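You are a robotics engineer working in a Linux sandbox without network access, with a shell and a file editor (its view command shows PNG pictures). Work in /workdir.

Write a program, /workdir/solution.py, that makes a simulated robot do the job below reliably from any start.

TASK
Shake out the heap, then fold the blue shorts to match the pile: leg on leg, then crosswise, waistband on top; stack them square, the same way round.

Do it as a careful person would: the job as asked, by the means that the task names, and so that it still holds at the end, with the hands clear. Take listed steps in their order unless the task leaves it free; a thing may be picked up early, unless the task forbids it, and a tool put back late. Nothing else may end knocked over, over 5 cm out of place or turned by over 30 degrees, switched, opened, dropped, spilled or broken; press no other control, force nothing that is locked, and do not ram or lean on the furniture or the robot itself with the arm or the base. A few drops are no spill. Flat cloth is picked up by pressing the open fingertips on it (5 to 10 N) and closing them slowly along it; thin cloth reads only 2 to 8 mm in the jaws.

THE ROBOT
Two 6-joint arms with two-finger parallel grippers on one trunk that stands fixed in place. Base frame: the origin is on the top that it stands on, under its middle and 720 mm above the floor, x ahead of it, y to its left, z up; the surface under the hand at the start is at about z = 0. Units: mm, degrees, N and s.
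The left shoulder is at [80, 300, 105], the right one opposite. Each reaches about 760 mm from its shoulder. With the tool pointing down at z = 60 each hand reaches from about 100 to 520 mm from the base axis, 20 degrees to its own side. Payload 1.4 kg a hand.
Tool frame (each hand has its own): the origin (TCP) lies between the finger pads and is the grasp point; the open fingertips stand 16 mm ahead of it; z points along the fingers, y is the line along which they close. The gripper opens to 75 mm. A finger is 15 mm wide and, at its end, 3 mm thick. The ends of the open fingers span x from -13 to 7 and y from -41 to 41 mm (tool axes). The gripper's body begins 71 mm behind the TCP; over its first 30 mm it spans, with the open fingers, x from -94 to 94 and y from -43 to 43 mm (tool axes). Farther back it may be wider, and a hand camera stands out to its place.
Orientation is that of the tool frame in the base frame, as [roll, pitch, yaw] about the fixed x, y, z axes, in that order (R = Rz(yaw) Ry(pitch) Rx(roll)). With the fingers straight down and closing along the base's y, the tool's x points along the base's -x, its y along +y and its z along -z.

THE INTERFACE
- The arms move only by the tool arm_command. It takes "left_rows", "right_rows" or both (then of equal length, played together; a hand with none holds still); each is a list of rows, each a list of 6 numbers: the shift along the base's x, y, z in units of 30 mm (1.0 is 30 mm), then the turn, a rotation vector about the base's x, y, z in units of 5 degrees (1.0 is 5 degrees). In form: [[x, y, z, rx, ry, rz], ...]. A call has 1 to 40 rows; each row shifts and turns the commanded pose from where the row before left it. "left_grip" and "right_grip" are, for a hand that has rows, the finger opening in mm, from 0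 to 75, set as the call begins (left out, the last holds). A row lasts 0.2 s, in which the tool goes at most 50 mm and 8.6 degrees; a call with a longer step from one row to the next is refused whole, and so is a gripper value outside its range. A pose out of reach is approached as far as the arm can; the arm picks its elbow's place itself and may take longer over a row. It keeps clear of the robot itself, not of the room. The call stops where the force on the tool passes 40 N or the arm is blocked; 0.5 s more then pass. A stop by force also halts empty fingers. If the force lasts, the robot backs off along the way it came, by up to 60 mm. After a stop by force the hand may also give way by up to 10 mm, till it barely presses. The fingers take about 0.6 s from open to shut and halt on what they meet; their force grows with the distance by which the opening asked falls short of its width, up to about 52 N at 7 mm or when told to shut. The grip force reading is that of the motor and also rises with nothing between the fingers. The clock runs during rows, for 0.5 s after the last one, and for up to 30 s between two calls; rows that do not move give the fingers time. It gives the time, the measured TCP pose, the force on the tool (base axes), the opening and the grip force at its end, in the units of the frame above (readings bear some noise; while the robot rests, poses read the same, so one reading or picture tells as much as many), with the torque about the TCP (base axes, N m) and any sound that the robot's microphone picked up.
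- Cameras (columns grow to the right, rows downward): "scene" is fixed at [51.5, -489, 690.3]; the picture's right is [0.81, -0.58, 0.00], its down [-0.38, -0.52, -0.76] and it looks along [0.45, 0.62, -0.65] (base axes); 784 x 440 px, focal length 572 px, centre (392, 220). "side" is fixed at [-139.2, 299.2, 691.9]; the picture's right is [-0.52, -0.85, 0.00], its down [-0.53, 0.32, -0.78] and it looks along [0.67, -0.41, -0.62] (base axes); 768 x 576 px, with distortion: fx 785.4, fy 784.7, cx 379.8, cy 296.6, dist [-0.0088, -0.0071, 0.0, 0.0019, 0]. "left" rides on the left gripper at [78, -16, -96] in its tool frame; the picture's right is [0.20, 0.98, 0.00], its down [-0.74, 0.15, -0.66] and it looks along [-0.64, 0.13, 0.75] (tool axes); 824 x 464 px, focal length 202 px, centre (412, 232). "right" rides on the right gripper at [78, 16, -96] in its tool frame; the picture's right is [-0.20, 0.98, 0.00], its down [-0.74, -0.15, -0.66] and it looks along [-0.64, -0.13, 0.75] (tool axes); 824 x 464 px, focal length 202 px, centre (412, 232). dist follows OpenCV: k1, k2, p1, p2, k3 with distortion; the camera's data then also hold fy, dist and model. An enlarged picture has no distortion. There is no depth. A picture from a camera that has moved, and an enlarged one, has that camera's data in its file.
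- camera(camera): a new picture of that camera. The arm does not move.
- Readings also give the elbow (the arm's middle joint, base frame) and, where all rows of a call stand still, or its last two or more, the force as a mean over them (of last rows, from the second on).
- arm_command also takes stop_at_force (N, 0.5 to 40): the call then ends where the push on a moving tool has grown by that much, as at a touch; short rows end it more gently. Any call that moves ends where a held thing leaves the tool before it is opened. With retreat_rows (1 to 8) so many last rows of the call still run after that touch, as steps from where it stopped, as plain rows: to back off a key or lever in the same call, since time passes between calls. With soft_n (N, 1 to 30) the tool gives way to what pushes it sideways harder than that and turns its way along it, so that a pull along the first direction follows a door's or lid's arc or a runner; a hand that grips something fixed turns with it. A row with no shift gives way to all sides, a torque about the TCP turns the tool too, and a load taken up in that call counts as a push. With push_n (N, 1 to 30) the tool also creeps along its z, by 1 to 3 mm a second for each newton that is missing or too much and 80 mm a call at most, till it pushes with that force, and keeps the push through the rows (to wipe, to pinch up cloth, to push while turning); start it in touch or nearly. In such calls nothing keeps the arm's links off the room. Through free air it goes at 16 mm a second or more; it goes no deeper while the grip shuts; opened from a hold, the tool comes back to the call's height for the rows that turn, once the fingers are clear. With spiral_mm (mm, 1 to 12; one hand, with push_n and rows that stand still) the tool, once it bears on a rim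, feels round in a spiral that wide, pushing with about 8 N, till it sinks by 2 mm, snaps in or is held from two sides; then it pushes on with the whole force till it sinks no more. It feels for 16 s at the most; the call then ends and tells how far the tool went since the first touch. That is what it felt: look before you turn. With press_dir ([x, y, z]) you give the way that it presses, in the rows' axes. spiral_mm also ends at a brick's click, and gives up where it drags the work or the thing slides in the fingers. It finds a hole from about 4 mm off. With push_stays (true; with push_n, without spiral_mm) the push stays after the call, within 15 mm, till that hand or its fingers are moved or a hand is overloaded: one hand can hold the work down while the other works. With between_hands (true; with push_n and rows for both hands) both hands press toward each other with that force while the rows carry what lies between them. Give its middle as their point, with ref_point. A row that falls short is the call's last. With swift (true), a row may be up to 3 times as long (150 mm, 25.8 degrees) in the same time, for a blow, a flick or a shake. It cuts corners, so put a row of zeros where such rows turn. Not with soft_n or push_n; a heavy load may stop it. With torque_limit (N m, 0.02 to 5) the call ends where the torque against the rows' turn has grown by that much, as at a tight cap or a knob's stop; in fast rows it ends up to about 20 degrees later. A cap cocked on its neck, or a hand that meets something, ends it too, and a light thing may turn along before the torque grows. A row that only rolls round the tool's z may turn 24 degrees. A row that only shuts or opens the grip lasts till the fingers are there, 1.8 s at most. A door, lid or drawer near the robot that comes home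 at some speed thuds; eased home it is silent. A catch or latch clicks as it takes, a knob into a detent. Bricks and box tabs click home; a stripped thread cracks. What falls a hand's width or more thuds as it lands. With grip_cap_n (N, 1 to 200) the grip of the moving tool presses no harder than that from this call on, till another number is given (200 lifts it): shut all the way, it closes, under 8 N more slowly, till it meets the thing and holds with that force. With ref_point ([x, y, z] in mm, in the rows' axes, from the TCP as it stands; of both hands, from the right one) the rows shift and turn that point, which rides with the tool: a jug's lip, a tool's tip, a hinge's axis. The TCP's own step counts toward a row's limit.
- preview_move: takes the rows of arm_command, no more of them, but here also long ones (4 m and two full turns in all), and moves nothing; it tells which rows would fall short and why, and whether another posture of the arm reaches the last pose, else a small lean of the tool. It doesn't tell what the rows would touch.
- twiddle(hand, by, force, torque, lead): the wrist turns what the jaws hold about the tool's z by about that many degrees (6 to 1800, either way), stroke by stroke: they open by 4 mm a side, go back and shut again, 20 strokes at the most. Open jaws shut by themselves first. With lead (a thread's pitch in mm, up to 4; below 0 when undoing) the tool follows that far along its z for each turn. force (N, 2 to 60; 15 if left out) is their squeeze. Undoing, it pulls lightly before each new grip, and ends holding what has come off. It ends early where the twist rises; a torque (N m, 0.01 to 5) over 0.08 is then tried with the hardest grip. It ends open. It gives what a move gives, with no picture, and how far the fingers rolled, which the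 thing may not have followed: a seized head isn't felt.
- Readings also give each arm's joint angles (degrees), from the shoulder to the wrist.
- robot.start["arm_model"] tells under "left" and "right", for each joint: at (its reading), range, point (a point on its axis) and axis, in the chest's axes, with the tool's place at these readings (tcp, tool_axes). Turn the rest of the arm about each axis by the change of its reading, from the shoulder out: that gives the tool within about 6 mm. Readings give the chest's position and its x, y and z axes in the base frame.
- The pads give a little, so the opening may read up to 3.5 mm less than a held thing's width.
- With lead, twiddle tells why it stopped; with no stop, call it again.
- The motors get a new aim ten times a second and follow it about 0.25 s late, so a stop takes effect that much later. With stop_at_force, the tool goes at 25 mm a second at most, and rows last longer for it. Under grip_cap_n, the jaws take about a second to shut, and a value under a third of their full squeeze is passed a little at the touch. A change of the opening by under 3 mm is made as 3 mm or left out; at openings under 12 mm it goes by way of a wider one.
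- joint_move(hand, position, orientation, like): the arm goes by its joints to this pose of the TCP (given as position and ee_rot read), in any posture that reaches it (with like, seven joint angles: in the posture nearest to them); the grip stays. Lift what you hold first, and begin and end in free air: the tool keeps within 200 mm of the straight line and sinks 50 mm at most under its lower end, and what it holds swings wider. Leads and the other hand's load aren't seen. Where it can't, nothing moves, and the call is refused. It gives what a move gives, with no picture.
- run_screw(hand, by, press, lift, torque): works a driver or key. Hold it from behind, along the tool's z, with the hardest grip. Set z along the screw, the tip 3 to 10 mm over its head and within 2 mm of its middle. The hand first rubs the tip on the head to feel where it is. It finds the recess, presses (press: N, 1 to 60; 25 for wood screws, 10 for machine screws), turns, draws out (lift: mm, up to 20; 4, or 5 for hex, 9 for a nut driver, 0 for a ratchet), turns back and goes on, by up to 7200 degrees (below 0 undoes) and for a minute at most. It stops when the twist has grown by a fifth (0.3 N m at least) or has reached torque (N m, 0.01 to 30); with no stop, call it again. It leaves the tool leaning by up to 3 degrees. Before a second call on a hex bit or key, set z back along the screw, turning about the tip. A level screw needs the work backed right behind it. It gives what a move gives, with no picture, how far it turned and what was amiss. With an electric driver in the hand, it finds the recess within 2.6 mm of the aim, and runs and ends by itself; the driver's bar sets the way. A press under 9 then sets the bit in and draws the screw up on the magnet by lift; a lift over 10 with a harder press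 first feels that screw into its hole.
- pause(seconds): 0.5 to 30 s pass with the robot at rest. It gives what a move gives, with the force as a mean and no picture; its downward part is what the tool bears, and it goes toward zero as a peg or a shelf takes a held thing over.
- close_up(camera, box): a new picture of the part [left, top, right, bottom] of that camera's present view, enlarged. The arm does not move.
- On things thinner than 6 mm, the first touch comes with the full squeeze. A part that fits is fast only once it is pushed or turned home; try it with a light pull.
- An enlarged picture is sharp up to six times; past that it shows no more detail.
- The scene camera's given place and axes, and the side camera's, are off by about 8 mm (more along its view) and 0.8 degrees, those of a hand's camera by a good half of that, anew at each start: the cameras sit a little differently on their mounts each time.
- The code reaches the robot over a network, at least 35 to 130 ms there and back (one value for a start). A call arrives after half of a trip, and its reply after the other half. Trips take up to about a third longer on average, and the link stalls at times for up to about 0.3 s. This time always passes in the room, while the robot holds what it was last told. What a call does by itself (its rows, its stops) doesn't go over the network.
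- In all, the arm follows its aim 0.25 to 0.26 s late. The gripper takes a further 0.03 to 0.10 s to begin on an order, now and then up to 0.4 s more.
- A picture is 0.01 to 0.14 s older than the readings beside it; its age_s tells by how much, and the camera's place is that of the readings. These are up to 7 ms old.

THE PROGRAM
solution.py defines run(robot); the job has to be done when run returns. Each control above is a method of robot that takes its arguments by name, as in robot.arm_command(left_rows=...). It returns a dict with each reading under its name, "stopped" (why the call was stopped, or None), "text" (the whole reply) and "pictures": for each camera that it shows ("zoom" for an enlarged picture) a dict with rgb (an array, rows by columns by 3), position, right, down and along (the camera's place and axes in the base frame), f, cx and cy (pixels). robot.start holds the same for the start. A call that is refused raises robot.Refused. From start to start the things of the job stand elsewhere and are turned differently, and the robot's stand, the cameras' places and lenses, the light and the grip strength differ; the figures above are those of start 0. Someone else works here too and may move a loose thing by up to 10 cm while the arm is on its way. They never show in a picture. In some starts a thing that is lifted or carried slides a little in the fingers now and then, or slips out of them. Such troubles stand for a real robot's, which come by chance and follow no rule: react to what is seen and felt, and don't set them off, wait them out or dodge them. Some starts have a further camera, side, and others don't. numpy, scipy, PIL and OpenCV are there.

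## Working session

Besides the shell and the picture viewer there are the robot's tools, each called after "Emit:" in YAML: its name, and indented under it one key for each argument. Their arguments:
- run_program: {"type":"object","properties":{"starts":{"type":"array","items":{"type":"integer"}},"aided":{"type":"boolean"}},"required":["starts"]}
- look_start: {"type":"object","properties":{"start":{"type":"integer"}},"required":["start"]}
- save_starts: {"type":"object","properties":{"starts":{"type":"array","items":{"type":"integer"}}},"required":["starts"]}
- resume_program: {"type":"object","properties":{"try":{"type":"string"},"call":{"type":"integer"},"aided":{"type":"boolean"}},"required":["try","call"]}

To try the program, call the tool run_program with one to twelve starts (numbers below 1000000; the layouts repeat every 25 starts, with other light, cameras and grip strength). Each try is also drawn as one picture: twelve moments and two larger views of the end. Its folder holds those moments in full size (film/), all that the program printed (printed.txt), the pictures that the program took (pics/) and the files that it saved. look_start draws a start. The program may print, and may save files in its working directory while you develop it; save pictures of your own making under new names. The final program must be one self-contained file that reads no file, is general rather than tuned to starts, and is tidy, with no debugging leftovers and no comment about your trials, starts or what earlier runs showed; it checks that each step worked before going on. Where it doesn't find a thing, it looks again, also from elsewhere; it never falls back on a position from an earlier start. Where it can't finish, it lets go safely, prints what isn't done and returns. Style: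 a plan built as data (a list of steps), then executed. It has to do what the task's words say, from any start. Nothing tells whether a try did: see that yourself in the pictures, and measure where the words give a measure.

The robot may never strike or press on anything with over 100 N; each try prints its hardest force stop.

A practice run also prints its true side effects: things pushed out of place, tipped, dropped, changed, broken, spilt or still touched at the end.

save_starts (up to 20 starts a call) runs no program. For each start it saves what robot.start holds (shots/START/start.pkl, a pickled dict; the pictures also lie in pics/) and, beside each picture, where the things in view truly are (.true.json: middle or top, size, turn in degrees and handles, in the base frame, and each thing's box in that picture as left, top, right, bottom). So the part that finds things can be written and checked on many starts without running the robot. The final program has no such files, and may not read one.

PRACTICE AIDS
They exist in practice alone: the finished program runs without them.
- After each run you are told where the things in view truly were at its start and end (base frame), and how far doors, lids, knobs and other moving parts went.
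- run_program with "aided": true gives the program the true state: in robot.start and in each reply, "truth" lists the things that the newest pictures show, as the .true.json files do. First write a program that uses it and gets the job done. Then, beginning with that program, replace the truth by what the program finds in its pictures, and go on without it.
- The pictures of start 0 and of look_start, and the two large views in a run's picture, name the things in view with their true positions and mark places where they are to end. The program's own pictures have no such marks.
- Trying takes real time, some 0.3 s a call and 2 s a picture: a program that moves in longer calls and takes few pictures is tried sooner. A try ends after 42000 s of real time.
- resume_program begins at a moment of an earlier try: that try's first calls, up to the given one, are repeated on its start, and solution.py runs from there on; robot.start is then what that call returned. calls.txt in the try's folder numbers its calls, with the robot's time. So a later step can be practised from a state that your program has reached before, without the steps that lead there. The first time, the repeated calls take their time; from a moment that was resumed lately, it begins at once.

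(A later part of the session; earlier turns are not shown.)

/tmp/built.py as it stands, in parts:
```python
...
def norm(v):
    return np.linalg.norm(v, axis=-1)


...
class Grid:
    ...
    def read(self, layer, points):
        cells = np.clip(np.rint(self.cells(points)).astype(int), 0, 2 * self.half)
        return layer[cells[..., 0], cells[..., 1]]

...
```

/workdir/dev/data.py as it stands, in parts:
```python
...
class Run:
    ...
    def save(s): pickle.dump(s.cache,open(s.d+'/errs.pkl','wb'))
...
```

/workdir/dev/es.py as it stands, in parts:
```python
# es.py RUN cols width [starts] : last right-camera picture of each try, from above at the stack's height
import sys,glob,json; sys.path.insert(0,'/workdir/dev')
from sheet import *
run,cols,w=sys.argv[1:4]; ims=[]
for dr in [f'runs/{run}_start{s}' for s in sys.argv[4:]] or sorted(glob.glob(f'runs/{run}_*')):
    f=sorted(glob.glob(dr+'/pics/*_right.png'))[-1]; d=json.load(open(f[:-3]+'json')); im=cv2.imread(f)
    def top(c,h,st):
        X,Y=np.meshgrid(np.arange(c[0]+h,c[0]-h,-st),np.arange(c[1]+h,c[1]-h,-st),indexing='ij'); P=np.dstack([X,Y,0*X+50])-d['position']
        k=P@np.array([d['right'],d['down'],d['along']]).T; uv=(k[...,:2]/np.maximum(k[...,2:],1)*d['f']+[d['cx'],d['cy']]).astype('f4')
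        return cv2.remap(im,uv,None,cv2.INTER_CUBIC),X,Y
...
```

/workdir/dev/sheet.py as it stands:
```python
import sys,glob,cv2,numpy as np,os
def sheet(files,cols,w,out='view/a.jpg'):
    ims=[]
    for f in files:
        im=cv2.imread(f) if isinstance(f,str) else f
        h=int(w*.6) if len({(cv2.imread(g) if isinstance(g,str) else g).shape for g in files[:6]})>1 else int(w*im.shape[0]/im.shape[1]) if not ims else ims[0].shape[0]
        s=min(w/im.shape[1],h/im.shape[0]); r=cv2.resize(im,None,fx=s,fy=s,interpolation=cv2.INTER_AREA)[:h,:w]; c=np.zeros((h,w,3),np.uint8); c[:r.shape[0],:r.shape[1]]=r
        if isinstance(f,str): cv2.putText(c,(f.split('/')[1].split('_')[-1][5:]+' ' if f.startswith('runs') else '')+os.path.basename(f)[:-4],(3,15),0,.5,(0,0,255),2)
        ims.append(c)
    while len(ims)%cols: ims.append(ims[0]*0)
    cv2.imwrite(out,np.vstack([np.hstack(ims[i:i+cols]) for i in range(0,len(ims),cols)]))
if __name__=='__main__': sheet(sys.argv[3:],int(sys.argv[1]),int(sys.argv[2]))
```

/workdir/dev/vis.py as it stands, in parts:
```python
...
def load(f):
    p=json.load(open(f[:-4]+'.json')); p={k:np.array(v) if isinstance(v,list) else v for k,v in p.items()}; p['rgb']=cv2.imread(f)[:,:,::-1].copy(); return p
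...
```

View /workdir/view/a.jpg

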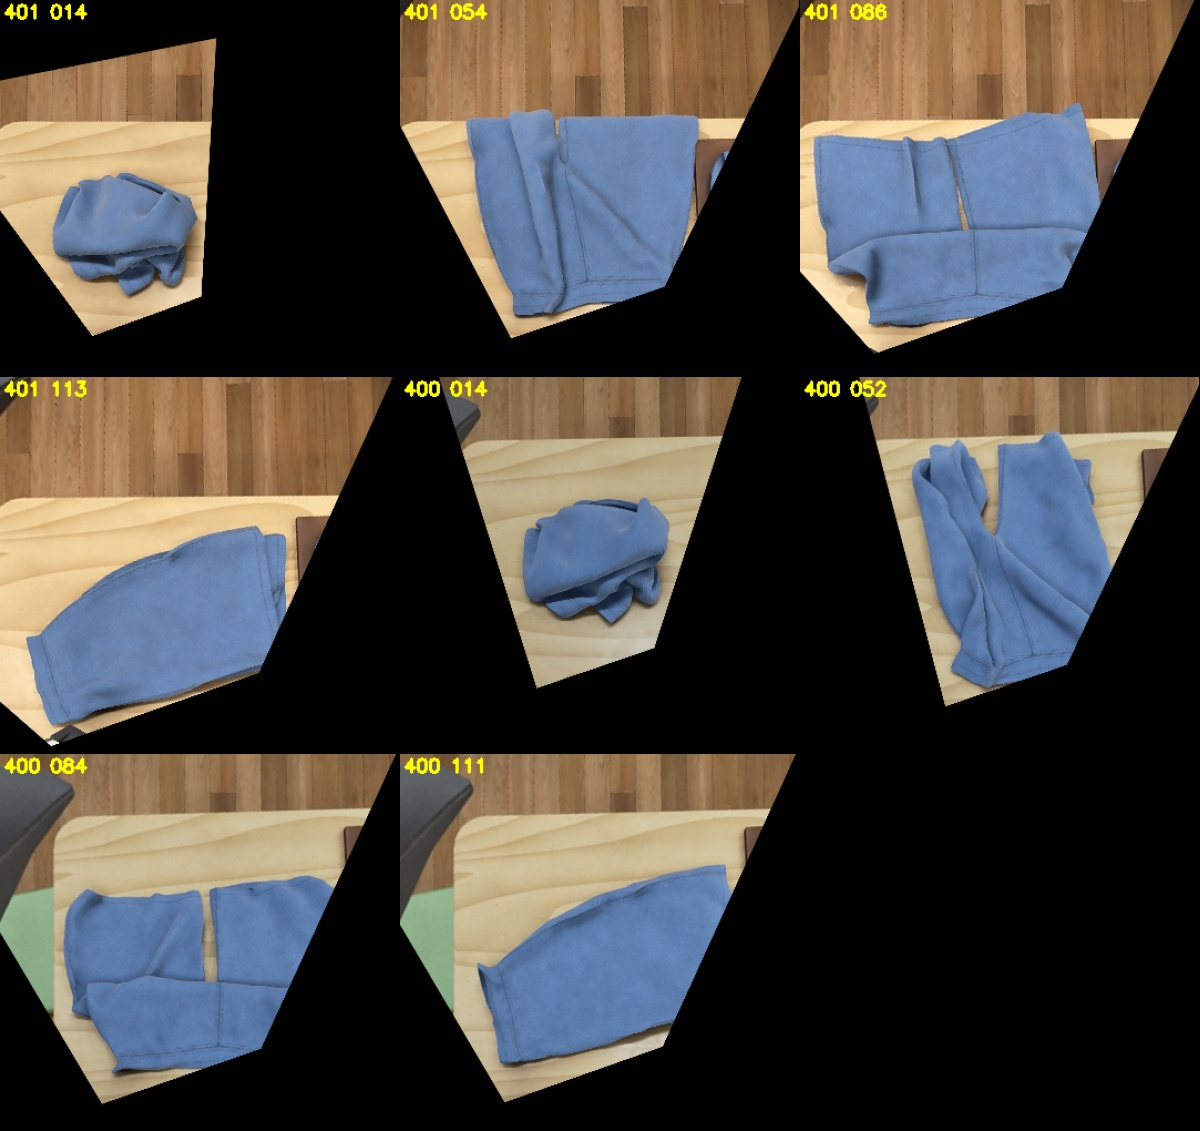

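```bash
cd /workdir; cat > dev/st.py <<'E'
# st.py RUN cols width starts : every look at the stack (third picture of each), from above
import sys,glob,json; sys.path.insert(0,'/workdir/dev')
from sheet import *
run,cols,w=sys.argv[1:4]; ims=[]
for s in sys.argv[4:]:
    dr=f'runs/{run}_start{s}'; F=sorted(glob.glob(dr+'/pics/*_right.png'),key=lambda f:int(f.split('/')[-1].split('_')[0]))
    c=None
    ref=np.array(json.load(open(F[-1][:-3]+'json'))['position'])
    F=[f for f in F if np.linalg.norm(np.array(json.load(open(f[:-3]+'json'))['position'])-ref)<25]
    for f in F:
        d=json.load(open(f[:-3]+'json')); im=cv2.imread(f)
        def top(c,h,st):
            X,Y=np.meshgrid(np.arange(c[0]+h,c[0]-h,-st),np.arange(c[1]+h,c[1]-h,-st),indexing='ij'); P=np.dstack([X,Y,0*X+50])-d['position']
            k=P@np.array([d['right'],d['down'],d['along']]).T; uv=(k[...,:2]/np.maximum(k[...,2:],1)*d['f']+[d['cx'],d['cy']]).astype('f4')
            return cv2.remap(im,uv,None,cv2.INTER_CUBIC),X,Y
        if c is None:
            o,X,Y=top((400,-280),300,3.); m=o[...,0].astype(int)-o[...,2]>25; c=(X[m].mean(),Y[m].mean()) if m.any() else (400,-280)
        o=top(c,210,1.)[0]; cv2.putText(o,s+' '+f.split('/')[-1][:3],(3,18),0,.7,(0,255,255),2); ims.append(o)
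sheet(ims,int(cols),int(w))
E
python3 dev/st.py 039 4 380 401 400 406
```

```text
(no output)
```

View /workdir/view/a.jpg

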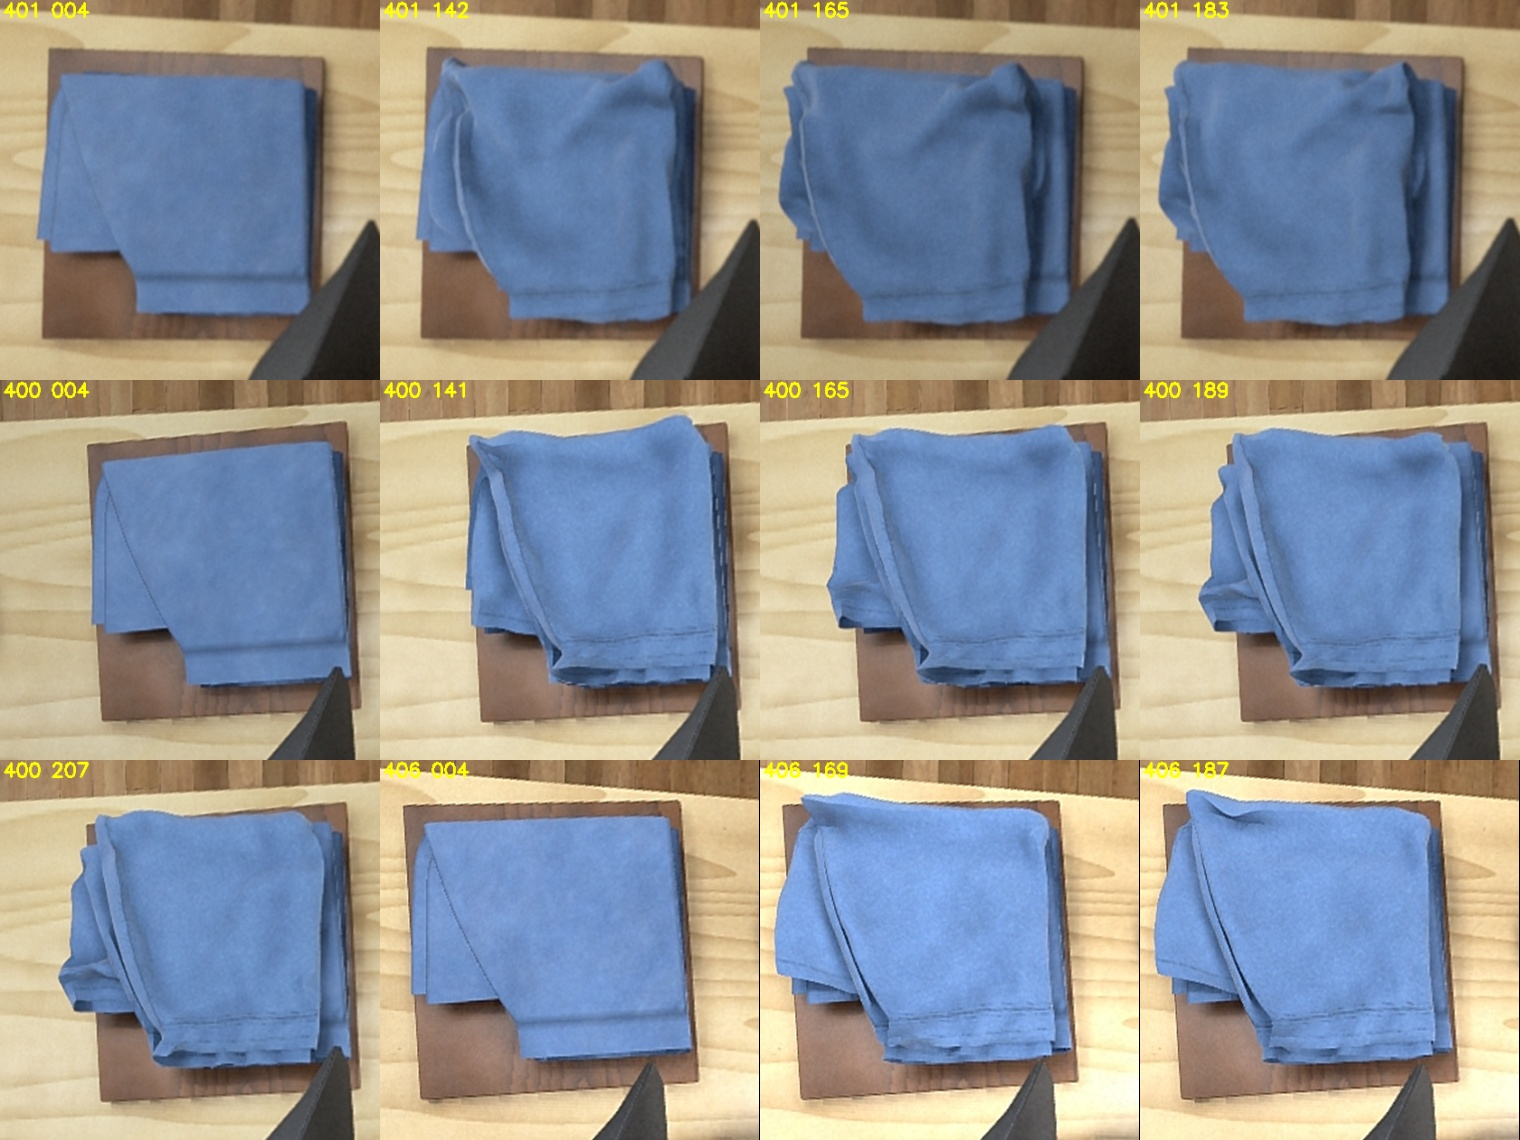

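```bash
cd /workdir; cat > dev/tg.py <<'E'
import sys,glob,re,ast,numpy as np
for run in sys.argv[1:]:
  for d in sorted(glob.glob(f'runs/{run}_*')):
    try: L=open(d+'/log.txt').read().split('\n')
    except: continue
    out=[]
    on=False
    for l in L:
        if l.startswith('placed'): on=True; m=re.search(r'\[\[.*?\]\]',l); out=['P'+str([int(v[1]) for v in ast.literal_eval(m[0])])]
        if not on: continue
        if l.startswith('end'):
            a=ast.literal_eval(re.search(r'end (\[\[.*?\]\])',l)[1]); q=np.array(ast.literal_eval(re.search(r'quad (\[\[.*?\]\])',l)[1]))
            out.append(f"n{a[4][1]} y[{q[:,1].min()},{q[:,1].max()}] x[{q[:,0].min()},{q[:,0].max()}]")
        if l.startswith('lack'): out.append('L'+l.split()[1])
        if l.startswith('TRY'): m=re.search(r'\(1.5, 36, ([\d.]+)',l); out.append('w'+(m[1] if m else '?'))
    print(d.split('/')[1].replace('_start',' '),' '.join(out))
E
python3 dev/tg.py 035 037 038; grep -A12 "^placed" runs/037_start364/log.txt | cut -c1-250 | head -30
```

```text
035 300 P[229, 32] n4 y[-5,291] x[3,285] n4 y[-5,291] x[3,285]
035 301 P[225, 39] n9 y[6,278] x[7,271] n9 y[0,278] x[7,280]
035 302 P[230, 41] n14 y[-5,307] x[8,281] n14 y[7,306] x[8,281]
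035 303 P[224, 35] n-10 y[-13,292] x[10,272] n-9 y[-13,292] x[10,272]
035 304 P[213, 38] n29 y[-9,251] x[1,284] n29 y[-9,251] x[1,285]
035 306 P[224, 43] n20 y[-4,283] x[-4,287] n20 y[-4,283] x[-4,287]
035 313 
035 316 P[219, 26] n-7 y[-15,287] x[6,268] n-6 y[-18,287] x[5,267]
035 318 P[233, 33] n-3 y[-7,273] x[4,262] n-1 y[-8,273] x[3,274]
035 321 P[212, 35] n11 y[-3,266] x[4,274] n11 y[-4,267] x[5,278]
035 338 
035 346 P[214, 32] n13 y[-11,273] x[8,261] n13 y[-10,270] x[8,260]
037 338 
037 362 P[213, 40] n27 y[9,275] x[-8,280] L8 w? n27 y[10,273] x[-8,280] L10 w? n27 y[10,279] x[-8,280] L8 w? n27 y[10,281] x[-7,288]
037 364 P[217, 39] n17 y[2,284] x[-4,270] L6 w? n19 y[2,277] x[-4,274] L10 w? n20 y[3,283] x[-4,274] L4 n20 y[-1,283] x[-4,276]
037 365 P[219, 39] n21 y[5,294] x[-2,285] L6 w? w? w? n23 y[5,292] x[-3,286] L6 w? n23 y[5,298] x[-3,286] L2 n23 y[2,298] x[-3,289]
037 366 P[236, 40] n8 y[-2,295] x[2,264] L2 n8 y[-2,295] x[2,266]
037 367 P[233, 40] n10 y[1,283] x[-1,266] L6 w? n10 y[2,283] x[-1,264] L6 w? n10 y[2,285] x[-1,261] L2 n10 y[2,285] x[-1,263]
037 368 P[232, 39] n17 y[-2,285] x[-14,266] L4 n17 y[-1,285] x[-14,270]
037 369 P[239, 39] n24 y[-1,286] x[-9,276] L-4 n24 y[2,286] x[-9,279]
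037 370 P[228, 40] n10 y[-7,268] x[8,257] L14 w? w? n14 y[-3,270] x[7,270] L6 w? n16 y[-3,270] x[6,271] L8 w? n24 y[4,278] x[-3,274]
037 371 P[217, 41] n46 y[-25,259] x[50,267] L24 w? n52 y[-19,273] x[53,265] L16 w? n63 y[-8,287] x[51,266] L4 n66 y[-3,286] x[48,271]
037 373 P[228, 41] n138 y[-13,261] x[3,273] L8 w? w? w? n139 y[-12,265] x[3,272] L10 w? w? w? n141 y[-7,264] x[4,275] L8 w? n143 y[-5,265] x[6,276] L10 w? n145 y[-5,266] x[7,278]
037 374 P[224, 39] n32 y[2,291] x[-7,276] L2 n32 y[0,291] x[-7,284]
038 364 
038 365 
038 371 
038 373 
placed 10 [[236.0, 217.0], [227.0, 39.0]] [72. 66.]
#123 t=208.5 real=1797 cpu=0.00 1 {'left_grip': 30, 'right_grip': 30} L[ 443. -233.   87.] F[-1.  1. -0.] w29.6/0 R[ 453. -418.   84.] F[-2. -0. -0.] w29.8/0 n[ 206 -448   55] 
#124 t=210.3 real=1841 cpu=0.04 5  L[ 445. -232.  126.] F[ 2. -3. -0.] w29.6/0 R[ 480. -418.  154.] F[ 1. -1. -0.] w29.8/0 n[ 206 -447   56] 
#125 t=214.1 real=1848 cpu=0.06 15 {'swift': True, 'left_grip': 75, 'right_grip': 75} L[422. 297. 407.] F[1. 1. 2.] w75.0/0 R[ 253. -179.  488.] F[ 1. -0. -1.] w75.0/0 n[ 206 -447   56] 
#126 t=214.9 real=1850 cpu=0.00 1  L[422. 297. 407.] F[1. 0. 1.] w75.0/0 R[ 253. -179.  488.] F[ 1. -0.  0.] w75.0/0 n[ 206 -447   56] 
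#127 t=None real=1850 cpu=0.00 camera left ([[296, -182, 54], [339, -193, 44], [205, -281, 54], [239, -326, 44], [206, -447, 56]], 0.28, 88.0)
#128 t=None real=1851 cpu=0.00 camera right ([[296, -182, 54], [339, -193, 44], [205, -281, 54], [239, -326, 44], [206, -447, 56]], 0.28, 88.0)
#129 t=218.3 real=1855 cpu=0.82 9 {'swift': True, 'right_grip': 75} L[421. 297. 407.] F[2. 0. 2.] w75.0/0 R[ 276. -519.  353.] F[1. 1. 1.] w75.0/0 n[ 206 -447   56] 
#130 t=219.1 real=1856 cpu=0.00 1  L[421. 297. 407.] F[2. 2. 1.] w75.0/0 R[ 277. -518.  354.] F[0. 0. 0.] w75.0/0 n[ 206 -447   56] 
#131 t=None real=1857 cpu=0.00 camera right ([[296, -182, 54], [339, -193, 44], [205, -281, 54], [239, -326, 44], [206, -447, 56]], 0.28, 88.0)
#132 t=None real=1858 cpu=0.41 close_up right [115, 73, 405, 340] ([[296, -182, 54], [339, -193, 44], [205, -281, 54], [239, -326, 44], [206, -447, 56]], 0.28, 88.0)
end [[91, 279, 54], [133, 266, 44], [-4, 183, 54], [29, 137, 44], [-9, 17, 56]] quad [[270, 254], [91, 284], [-4, 4], [249, 2]] 88.0 pile [4. 1.] -1 [346.0, -314.0]
lack 6
```

```bash
cd /workdir; sed -n 130,166p runs/039_start401/calls.txt | cut -c1-220; cat dev/data.py | head -40
```

```text
130 232.8 s arm_command
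131 236.2 s arm_command
132 237.0 s arm_command
133 237.1 s camera
134 237.2 s camera
135 240.4 s arm_command
136 241.2 s arm_command
137 241.2 s camera
138 245.7 s arm_command
139 248.1 s arm_command
140 249.5 s arm_command
141 251.5 s arm_command
142 253.9 s arm_command
143 255.4 s arm_command
144 257.1 s arm_command
145 259.6 s arm_command
146 261.2 s arm_command
147 264.0 s arm_command
148 264.8 s arm_command
149 264.8 s camera
150 264.9 s camera
151 267.9 s arm_command
152 268.8 s arm_command
153 268.9 s camera
import sys,os,time; sys.path.insert(0,'/workdir/dev')
from tops import *; from core import *
np.set_printoptions(suppress=True,precision=1,linewidth=200)
class Run:
    def __init__(s,run,start):
        s.d=f'/workdir/runs/{run}_start{start}'; s.C=calls(s.d); s.start=start; s.marks=None; s.cache=pickle.load(open(s.d+'/errs.pkl','rb')) if os.path.exists(s.d+'/errs.pkl') else {}
        s.shots=[n for n,c in s.C.items() if c[1]=='camera' and c[2]['camera'] in HANDS]; s.zooms=[n for n,c in s.C.items() if c[1]=='close_up']; s.ref=[k for k in s.shots if k<(s.zooms or [99])[0]]
    def q(s,n):
        r=[c[3] for k,c in s.C.items() if k<=n and 'left_joint angles' in c[3]][-1]; a=np.array([r[h+'_joint angles'] for h in HANDS]); return (np.delete(a,2,1)-[0,0,0,0,90,0])*[[-1,1,1,1,-1,-1],[1]*6]
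    def raw0(s,n): return Picture(load(s.C[n][4]),HANDS.index(s.C[n][2]['camera']),s.q(n),s.q(0))
    def errors(s):
        if 'E' not in s.cache: s.survey()
        return s.cache['E']
    def body(s,n): return Body(s.q(0),s.errors()[:,:6])(s.q(n))
    def raw(s,n): p=s.raw0(n); return p.corrected(s.errors()[p.h].copy())
    def hovers(s):
        out=[]; import re
        for l in open(s.d+'/log.txt'):
            if l.startswith('pinch'): pts={int(h):np.array(eval(p))[:2] for h,p in re.findall(r'(\d): \(array\((\[.*?\])',l)}
            if ' camera ' in l: n=int(l.split()[0][1:])
            if l.startswith('shift'): h=int(l.split()[1]); out.append((n,h,pts[h],l.strip()[8:]))
        return out
    def save(s): pickle.dump(s.cache,open(s.d+'/errs.pkl','wb'))
    def survey(s):
        P=[s.raw0(n) for n in s.ref]; E=np.zeros((2,12)); E[:,6:9]=[mount_error(P[h::2]) for h in(0,1)]; s.marks=[Landmarks(p.corrected(E[p.h].copy())) for p in P]
        if 'E' in s.cache:
            for n,p in zip(s.ref,P): p.corrected(s.cache[n])
        else: s.cache['E']=E+true_up(s.marks,lasting=LASTING); s.cache.update({n:p.errors for n,p in zip(s.ref,P)}); s.save()
    def pic(s,n):
        p=s.raw(n); m=max(k for k in s.shots if k<=n and s.C[k][2]['camera']==HANDS[p.h])
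        if m not in s.cache:
            if not s.marks: s.survey()
            q=s.raw(m); true_up([Landmarks(q)],s.marks); s.cache[m]=q.errors; s.save()
        return p.corrected(s.cache[m])
    def truth(s,n,name='blue shorts'):
        for k in range(n,-1,-1):
            for t in s.C[k][3].get('truth') or []:
                if t['name']==name and not(name=='folded shorts' and t['centre'][2]<25): return t
def show(g,rgb): return np.ascontiguousarray(rgb[::-1,::-1,::-1])
def px(g,p): return (2*g.half-g.cells(p))[...,::-1].round().astype(np.int32)
```

```bash
cd /workdir; python3 dev/st.py 039 5 320 402 403 405 407 408 411
```

```text
(no output)
```

View /workdir/view/a.jpg

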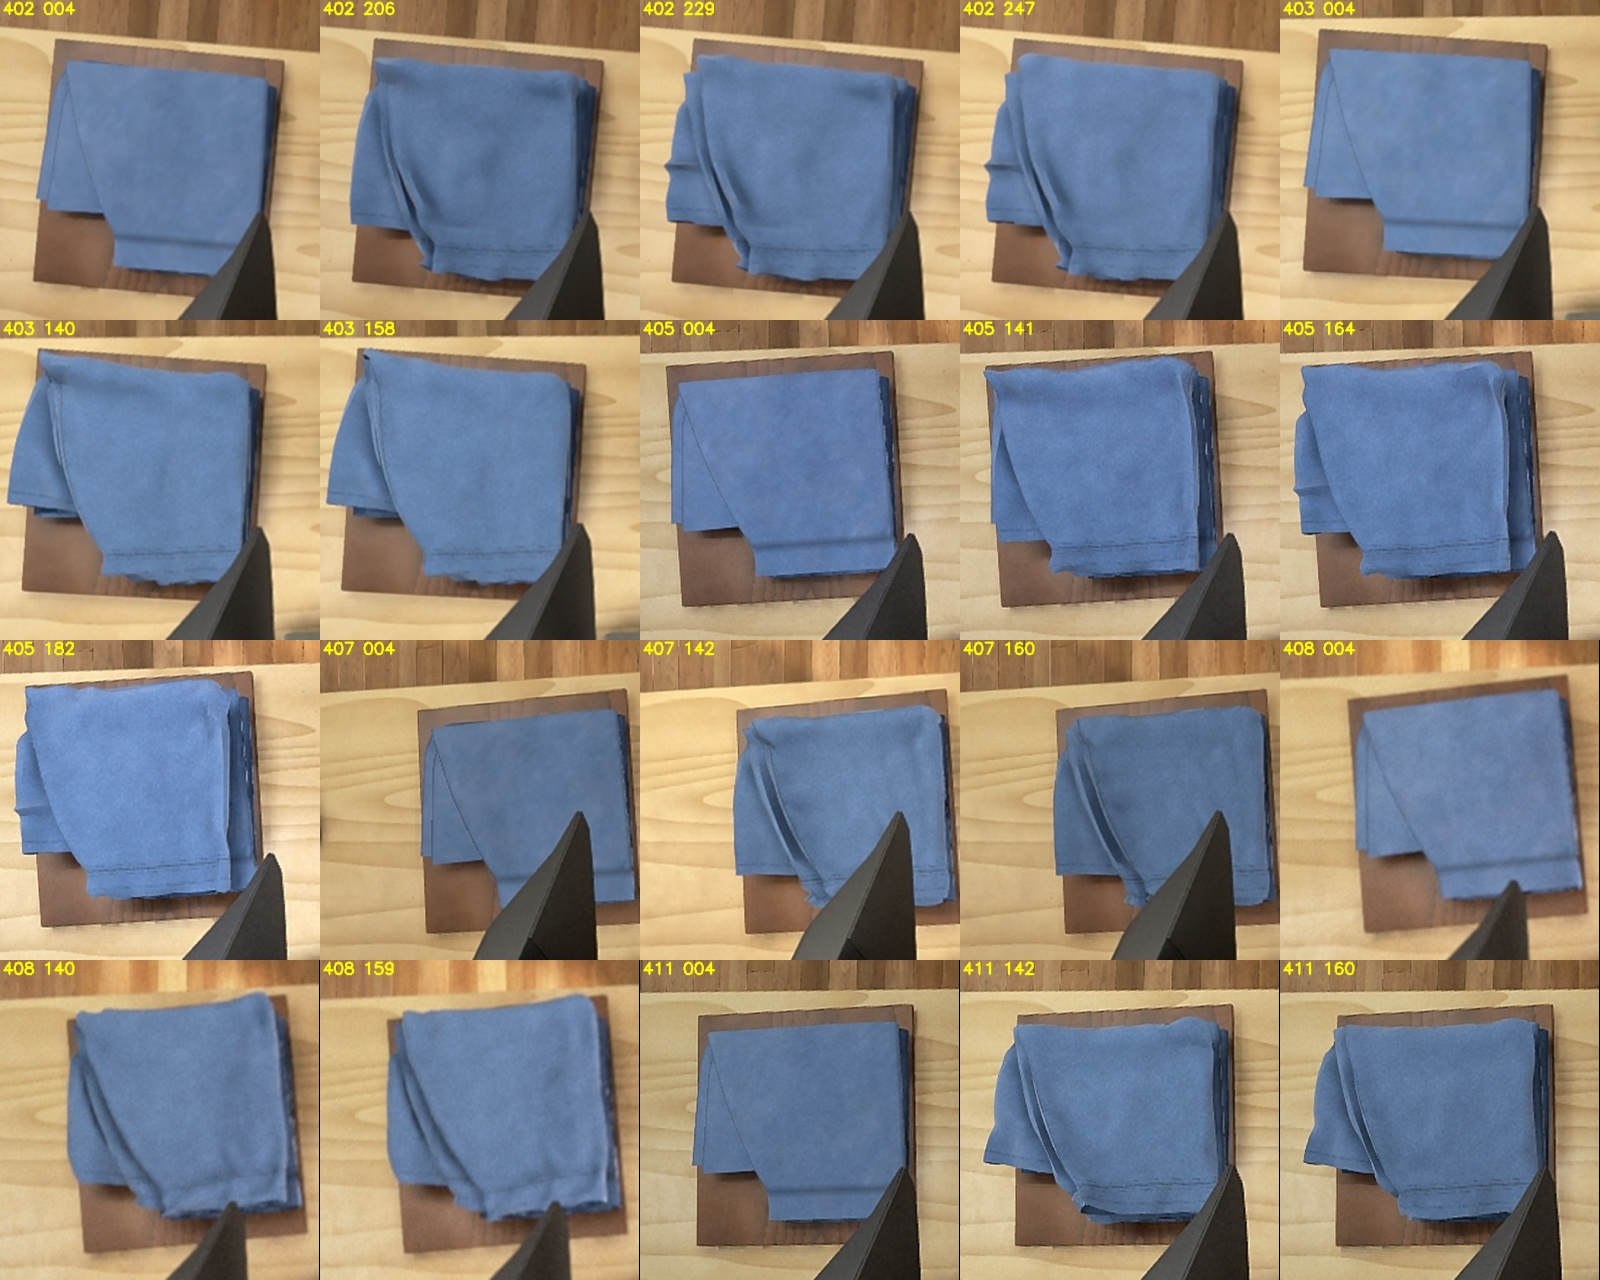

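```bash
cd /workdir; python3 - <<'E'
import numpy as np,cv2,json,glob
H=np.array([[0,0],[290,0],[470,40],[470,285],[275,268],[45,192],[0,190]])
m=np.zeros((480,300),np.uint8); cv2.fillPoly(m,[H[:,::-1].astype(np.int32)],1); P=np.argwhere(m).astype(float)
P[:,0]=268-abs(P[:,0]-268); c=P.mean(0); print('layered centroid',c,2*abs(P-c).max(0))
F=np.array([[0,0],[268,0],[268,266],[70,286],[70,205],[45,192],[0,190]])
m[:]=0; cv2.fillPoly(m,[F[:,::-1].astype(np.int32)],1); Q=np.argwhere(m).astype(float); c=Q.mean(0); print('outline centroid',c,2*abs(Q-c).max(0))
print(cv2.minAreaRect(np.float32(F)))
f=sorted(glob.glob('shots/*/pics/*scene*.true.json'))
for g in f[:3]:
    for t in json.load(open(g)) if isinstance(json.load(open(g)),list) else json.load(open(g))['things']:
        print({k:v for k,v in t.items() if k not in('box',)})
    print()
E
```

```text
layered centroid [154.35513462 128.50192443] [308.71026924 312.99615115]
outline centroid [141.4623598  129.89168352] [282.92471961 312.21663297]
((134.0, 143.0), (286.0, 268.0), 90.0)
{'name': 'blue shorts', 'centre': [412.0, 127.0, 34.0], 'corners': [[357.0, 265.0, 3.0], [337.0, 35.0, 1.0], [488.0, 36.0, 34.0], [478.0, 266.0, 2.0]], 'top_z': 115.0, 'own_corners': [[454.0, 108.0, 1.0], [472.0, 237.0, 1.0], [370.0, 257.0, 5.0], [314.0, 117.0, 2.0]], 'lies_open': 0.18, 'neck': [407.0, 205.0, 1.0]}
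{'name': 'folded shorts', 'centre': [438.0, -299.0, 34.0], 'size': [317.0, 278.0, 16.0], 'yaw': 93.0, 'tilt': 0, 'foot_top_z': [26.0, 42.0]}
{'name': 'folded shorts', 'centre': [457.0, -297.0, 18.0], 'size': [317.0, 278.0, 16.0], 'yaw': 91.0, 'tilt': 0, 'foot_top_z': [7.0, 28.0]}
{'name': 'clothes board', 'centre': [443.0, -302.0, 5.0], 'size': [330.0, 350.0, 10.0], 'yaw': 92.0, 'tilt': 0, 'foot_top_z': [0.0, 10.0]}

{'name': 'blue shorts', 'centre': [326.0, 227.0, 34.0], 'corners': [[303.0, 373.0, 3.0], [232.0, 154.0, 1.0], [379.0, 120.0, 34.0], [422.0, 346.0, 2.0]], 'top_z': 115.0, 'own_corners': [[363.0, 198.0, 1.0], [409.0, 320.0, 1.0], [314.0, 362.0, 5.0], [229.0, 239.0, 2.0]], 'lies_open': 0.18, 'neck': [339.0, 304.0, 1.0]}
{'name': 'folded shorts', 'centre': [329.0, -240.0, 34.0], 'size': [317.0, 278.0, 16.0], 'yaw': 92.0, 'tilt': 0, 'foot_top_z': [26.0, 42.0]}
{'name': 'folded shorts', 'centre': [348.0, -238.0, 18.0], 'size': [317.0, 278.0, 16.0], 'yaw': 90.0, 'tilt': 0, 'foot_top_z': [7.0, 28.0]}
{'name': 'clothes board', 'centre': [333.0, -244.0, 5.0], 'size': [330.0, 350.0, 10.0], 'yaw': 91.0, 'tilt': 0, 'foot_top_z': [0.0, 10.0]}
{'name': 'clay pot', 'centre': [350.0, -680.0, 43.0], 'size': [268.0, 218.0, 86.0], 'yaw': 90.0, 'tilt': 0, 'foot_top_z': [0.0, 86.0]}

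{'name': 'blue shorts', 'centre': [437.0, 148.0, 34.0], 'corners': [[403.0, 292.0, 3.0], [349.0, 68.0, 1.0], [498.0, 47.0, 34.0], [523.0, 276.0, 2.0]], 'top_z': 115.0, 'own_corners': [[476.0, 123.0, 1.0], [512.0, 248.0, 1.0], [414.0, 283.0, 5.0], [339.0, 153.0, 2.0]], 'lies_open': 0.18, 'neck': [443.0, 226.0, 1.0]}
{'name': 'folded shorts', 'centre': [450.0, -295.0, 34.0], 'size': [317.0, 278.0, 16.0], 'yaw': 93.0, 'tilt': 0, 'foot_top_z': [26.0, 42.0]}
{'name': 'folded shorts', 'centre': [469.0, -293.0, 18.0], 'size': [317.0, 278.0, 16.0], 'yaw': 90.0, 'tilt': 0, 'foot_top_z': [7.0, 28.0]}
{'name': 'clothes board', 'centre': [454.0, -298.0, 5.0], 'size': [330.0, 350.0, 10.0], 'yaw': 92.0, 'tilt': 0, 'foot_top_z': [0.0, 10.0]}
```

```bash
cd /workdir; python3 - <<'E'
import cv2
im=cv2.imread('runs/039_start403/film.png'); print(im.shape)
h=im.shape[0]; cv2.imwrite('view/a.jpg',im[int(h*0.55):],[1,85])
E
ls runs/039_start403/film
```

```text
(1000, 1280, 3)
00_0s.png
01_13s.png
02_32s.png
03_46s.png
04_69s.png
05_84s.png
06_109s.png
07_124s.png
08_148s.png
09_164s.png
10_202s.png
11_222s.png
```

View /workdir/view/a.jpg

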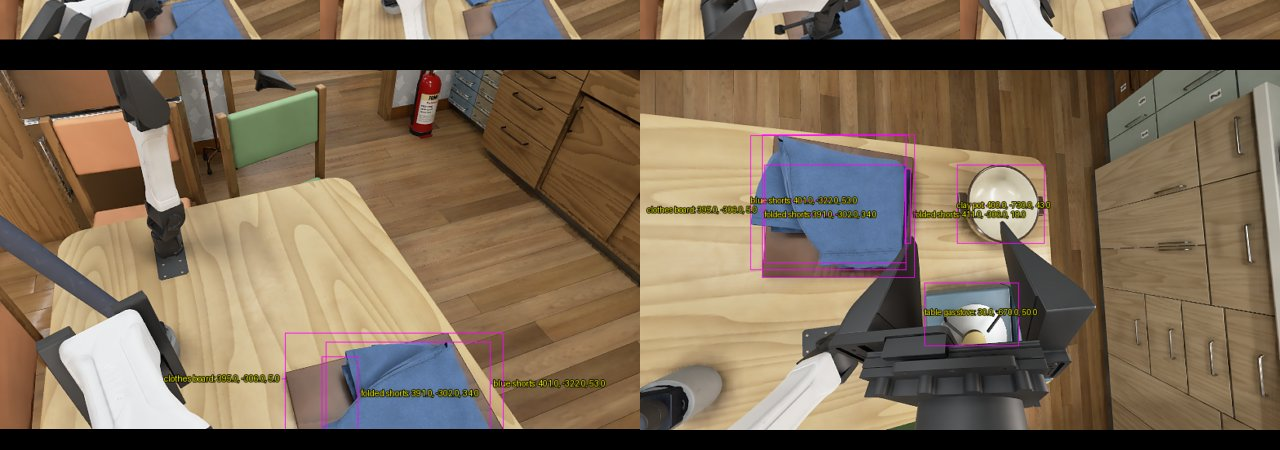

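```bash
cd /workdir; grep -B12 -A22 "^halved" runs/037_start366/log.txt | cut -c1-210 | grep -v "^#.*swift" | head -36; for r in 034 035 036 037; do ls old | grep $r; done; grep -h "^FOLD =\|side, angle\|side =" old/src_03[3-9]/h_job.py
```

```text
span 360
#82 t=156.2 real=1224 cpu=0.00 1 {'left_grip': 25, 'right_grip': 25} L[212. 310.  31.] F[-0. -0. -0.] w25.2/0 R[290. -56.  22.] F[1. 1. 0.] w25.2/0 n[195 351   6] 
#83 t=159.7 real=1242 cpu=0.09 14  L[183. 312. 100.] F[-0. -0. -1.] w25.2/0 R[261. -69.  88.] F[ 0. -0. -1.] w25.2/0 n[196 353   5] 
#85 t=163.5 real=1245 cpu=0.00 1  L[251. 179. 480.] F[ 0.  1. -1.] w74.9/0 R[ 421. -295.  399.] F[-1. -0. -1.] w74.9/0 n[196 353   5] 
#86 t=None real=1245 cpu=0.00 camera left ([[537, -58, 10], [521, -38, 31], [345, 385, 2], [321, 296, 1], [196, 353, 5]], 0.47, 42.0)
#87 t=None real=1246 cpu=0.00 camera right ([[537, -58, 10], [521, -38, 31], [345, 385, 2], [321, 296, 1], [196, 353, 5]], 0.47, 42.0)
#88 t=None real=1248 cpu=0.66 close_up left [500, 0, 746, 303] ([[537, -58, 10], [521, -38, 31], [345, 385, 2], [321, 296, 1], [196, 353, 5]], 0.47, 42.0)
#89 t=None real=1248 cpu=0.00 close_up right [26, 0, 355, 226] ([[537, -58, 10], [521, -38, 31], [345, 385, 2], [321, 296, 1], [196, 353, 5]], 0.47, 42.0)
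overlap 0.9019568690095847
#90 t=None real=1249 cpu=0.07 camera right ([[537, -58, 10], [521, -38, 31], [345, 385, 2], [321, 296, 1], [196, 353, 5]], 0.47, 42.0)
halved -79 0.9 [-7.5 -5.7] [480.6 285.9]
pinch 10.0 [[-20.0, 36.0, 82.0, 47.0, -8.0, -20.0], [71.0, 36.0, 87.0, 40.0, 36.0, 62.0]] {0: (array([480., 153.,   0.]), 1, 0), 1: (array([274., 123.,   0.]), 1, 6)}
#92 t=None real=1253 cpu=0.00 camera left ([[537, -58, 10], [521, -38, 31], [345, 385, 2], [321, 296, 1], [196, 353, 5]], 0.47, 42.0)
#93 t=None real=1253 cpu=0.02 camera right ([[537, -58, 10], [521, -38, 31], [345, 385, 2], [321, 296, 1], [196, 353, 5]], 0.47, 42.0)
#94 t=170.2 real=1256 cpu=0.08 4  L[474. 148.  49.] F[-0. -0.  1.] w74.9/0 R[267. 114.  38.] F[-0. -2. -1.] w74.9/0 n[196 353   5] 
#95 t=171.0 real=1260 cpu=0.00 1  L[477. 151.  43.] F[ 0. -0.  1.] w74.9/0 R[272. 112.  34.] F[-1. -1.  0.] w74.9/0 n[196 353   5] 
#96 t=171.8 real=1266 cpu=0.00 1  L[477. 152.  40.] F[1. 0. 0.] w74.9/0 R[272. 111.  33.] F[-0. -3. -0.] w74.9/0 n[196 353   5] 
#97 t=173.7 real=1285 cpu=0.04 5  L[474. 155.  19.] F[ 0.  1. 15.] w74.9/0 R[272. 114.  20.] F[-2. -4. 11.] w74.9/0 n[196 353   5] 
#98 t=177.0 real=1332 cpu=0.09 13 {'grip_cap_n': 25, 'left_grip': 0, 'right_grip': 0} L[479. 173.  18.] F[ 0. -3. 13.] w18.0/3 R[275. 143.  19.] F[-1. -4. 10.] w18.4/5 n[201 353   5] 
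#99 t=177.8 real=1345 cpu=0.00 1 {'grip_cap_n': 200, 'left_grip': 0, 'right_grip': 0} L[479. 175.  18.] F[-2. -3. 12.] w7.6/12 R[277. 144.  20.] F[-1. -3. 10.] w6.8/47 n[204 354   6] 
TRY 7 {0: (3.0, 75, 7.6, array([ 3.3, 21.3,  3. ])), 1: (3.0, 75, 6.8, array([ 5.4, 33.1, 11.5]))}
#100 t=179.4 real=1369 cpu=0.05 4  L[476. 175.  41.] F[-0.  1. -1.] w6.8/10 R[274. 143.  36.] F[2. 2. 0.] w6.8/47 n[203 354   6] 
grips [[246.0, 251.0], [225.0, 47.0]] 200 203
#102 t=None real=1484 cpu=0.00 camera scene ([[301, -138, 123], [349, -187, 165], [220, -280, 92], [292, -256, 97], [278, -424, 105]], 0.11, 350.0)
span 216 [ -75.   30.   32.   83.  -46. -115.] [65. 74.  8.]
#103 t=191.3 real=1591 cpu=0.18 21  L[ 481. -149.   87.] F[-2.  1. -1.] w6.8/8 R[ 481. -355.   83.] F[-3. -0.  1.] w6.5/44 n[ 267 -402   44] 
#104 t=192.1 real=1612 cpu=0.00 1  L[ 487. -151.   84.] F[-1. -1.  1.] w6.8/9 R[ 485. -355.   81.] F[-4.  0. -0.] w6.5/44 n[ 270 -403   44] 
#105 t=193.1 real=1640 cpu=0.00 1  L[ 489. -152.   79.] F[-1. -1.  2.] w6.8/9 R[ 488. -355.   81.] F[-3. -0.  1.] w6.5/44 n[ 272 -404   45] 
placed 10 [[237.0, 236.0], [225.0, 40.0]] [66. 67.]
#106 t=198.8 real=1739 cpu=0.00 1 {'left_grip': 30, 'right_grip': 30} L[ 493. -150.   78.] F[-1.  0.  1.] w29.9/0 R[ 496. -356.   82.] F[-3. -0.  0.] w30.2/0 n[ 272 -404   44] 
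#107 t=200.4 real=1764 cpu=0.06 5  L[ 494. -150.  134.] F[ 2. -2.  1.] w29.9/0 R[ 521. -356.  146.] F[-0. -0. -0.] w30.2/0 n[ 272 -404   44] 
src_034
src_035
src_036
src_037
FOLD = (266.0, 257.0)  # from the waistband's edge to the crosswise pinches: outside, and inside
        side = 1 - 2 * self.fuller
        aside = self.arms.aim(0).point + at(40 * along(heading(forth) - 50), 0)
FOLD = (266.0, 257.0)  # from the waistband's edge to the crosswise pinches: outside, and inside
        side = 1 - 2 * self.fuller
        aside = self.arms.aim(0).point + at(40 * along(heading(forth) - 50), 0)
FOLD = (266.0, 257.0)  # from the waistband's edge to the crosswise pinches: outside, and inside
        side = 1 - 2 * self.fuller
        aside = self.arms.aim(0).point + at(40 * along(heading(forth) - 50), 0)
FOLD = (266.0, 257.0)  # from the waistband's edge to the crosswise pinches: outside, and inside
        side = 1 - 2 * self.loose
        aside = self.arms.aim(0).point + at(40 * along(heading(forth) - 50), 0)
        hands, beside = self.hands, None
            beside = self.beside_loose_end(tips) if self.taut < SHORT else None
        side, angle = 39 + span / 2, 45 + heading(grips[0] - grips[1]) / 2
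FOLD = (266.0, 257.0)  # from the waistband's edge to the crosswise pinches: outside, and inside
        side = 1 - 2 * self.loose
        aside = self.arms.aim(0).point + at(40 * along(heading(forth) - 50), 0)
        hands, beside = self.hands, None
            beside = self.beside_loose_end(tips) if self.taut < SHORT else None
        side, angle = 36 + span / 2, 45 + heading(grips[0] - grips[1]) / 2
```

```bash
cd /workdir; cat > dev/rg.py <<'E'
import sys,glob,re,ast,numpy as np
np.set_printoptions(suppress=True,precision=0,linewidth=200)
def R(a): a=np.radians(a); return np.array([[np.cos(a),np.sin(a)],[-np.sin(a),np.cos(a)]])
def hd(v): return np.degrees(np.arctan2(v[1],v[0]))
rows=[]
for run in sys.argv[1:]:
  for d in sorted(glob.glob(f'runs/{run}_*')):
    try: L=open(d+'/log.txt').read().split('\n')
    except: continue
    H=[i for i,l in enumerate(L) if l.startswith('halved')]
    if not H: continue
    i=H[-1]; T=L[i:]; get=lambda k:next((l for l in T if l.startswith(k)),None)
    if not get('end') or not get('grips'): continue
    ang=float(T[0].split()[1]); lo,hi=[np.array(s.split(),float) for s in re.findall(r'\[(.*?)\]',T[0])]
    tr=[l for l in L[:i] if 'close_up' in l or ' camera ' in l][-1]; C=np.array(ast.literal_eval(re.search(r'\((\[\[.*?\]\])',tr)[1]))[:,:2]
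    aims=np.array([ast.literal_eval(p)[:2] for p in re.findall(r'\d: \(array\((\[.*?\])',get('pinch'))])
    off={}
    for l in T[:T.index(get('grips'))]:
        if l.startswith('TRY'): off.update({int(h):np.array(ast.literal_eval(p))[:2] for h,p in re.findall(r'(\d): \([^a]*array\((\[.*?\])',l)})
    G=np.array(ast.literal_eval(re.search(r'\[\[.*?\]\]',get('grips'))[0])); W=aims+np.array([off[0],off[1]])
    o=(W-G@R(ang)).mean(0); C=(C-o)@R(ang).T
    e=get('end'); E=np.array(ast.literal_eval(re.search(r'end (\[\[.*?\]\])',e)[1]))[:,:2]; Q=np.array(ast.literal_eval(re.search(r'quad (\[\[.*?\]\])',e)[1]))
    pe=np.array(re.search(r'pile \[(.*?)\] (-?\d+)',e)[1].split(),float)
    P=np.array(ast.literal_eval(re.search(r'\[\[.*?\]\]',get('placed'))[0]))+pe
    a,b=hd(G[0]-G[1]),hd(P[0]-P[1]); l=(C-G.mean(0))@R(a-90).T
    l[:2,0]=-l[:2,0]+40; M=l@R(b-90)+P.mean(0)
    print(d.split('/')[1][4:].replace('start',''),f"skew {90-a:4.1f} line {90-b:4.1f} hemY",C[:2,1],'hi',round(hi[1]),'n',C[4],'| pred hem',M[:2,1],'n',round(M[4,1]),'| got hem',E[:2,1],'n',E[4],'y',Q[:,1].min(),Q[:,1].max(),'| d',(E-M)[[0,1,4],1])
    rows.append([M[:2,1].max(),Q[:,1].max(),M[4,1],E[4,1],Q[:,1].min(),90-a,90-b,hi[1]])
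np.save('/tmp/rg.npy',rows)
E
python3 dev/rg.py 034 035 036 037
```

```text
Traceback (most recent call last):
  File "/workdir/dev/rg.py", line 23, in <module>
    pe=np.array(re.search(r'pile \[(.*?)\] (-?\d+)',e)[1].split(),float)
                ~~~~~~~~~~~~~~~~~~~~~~~~~~~~~~~~~~~~~~^^^
TypeError: 'NoneType' object is not subscriptable
```

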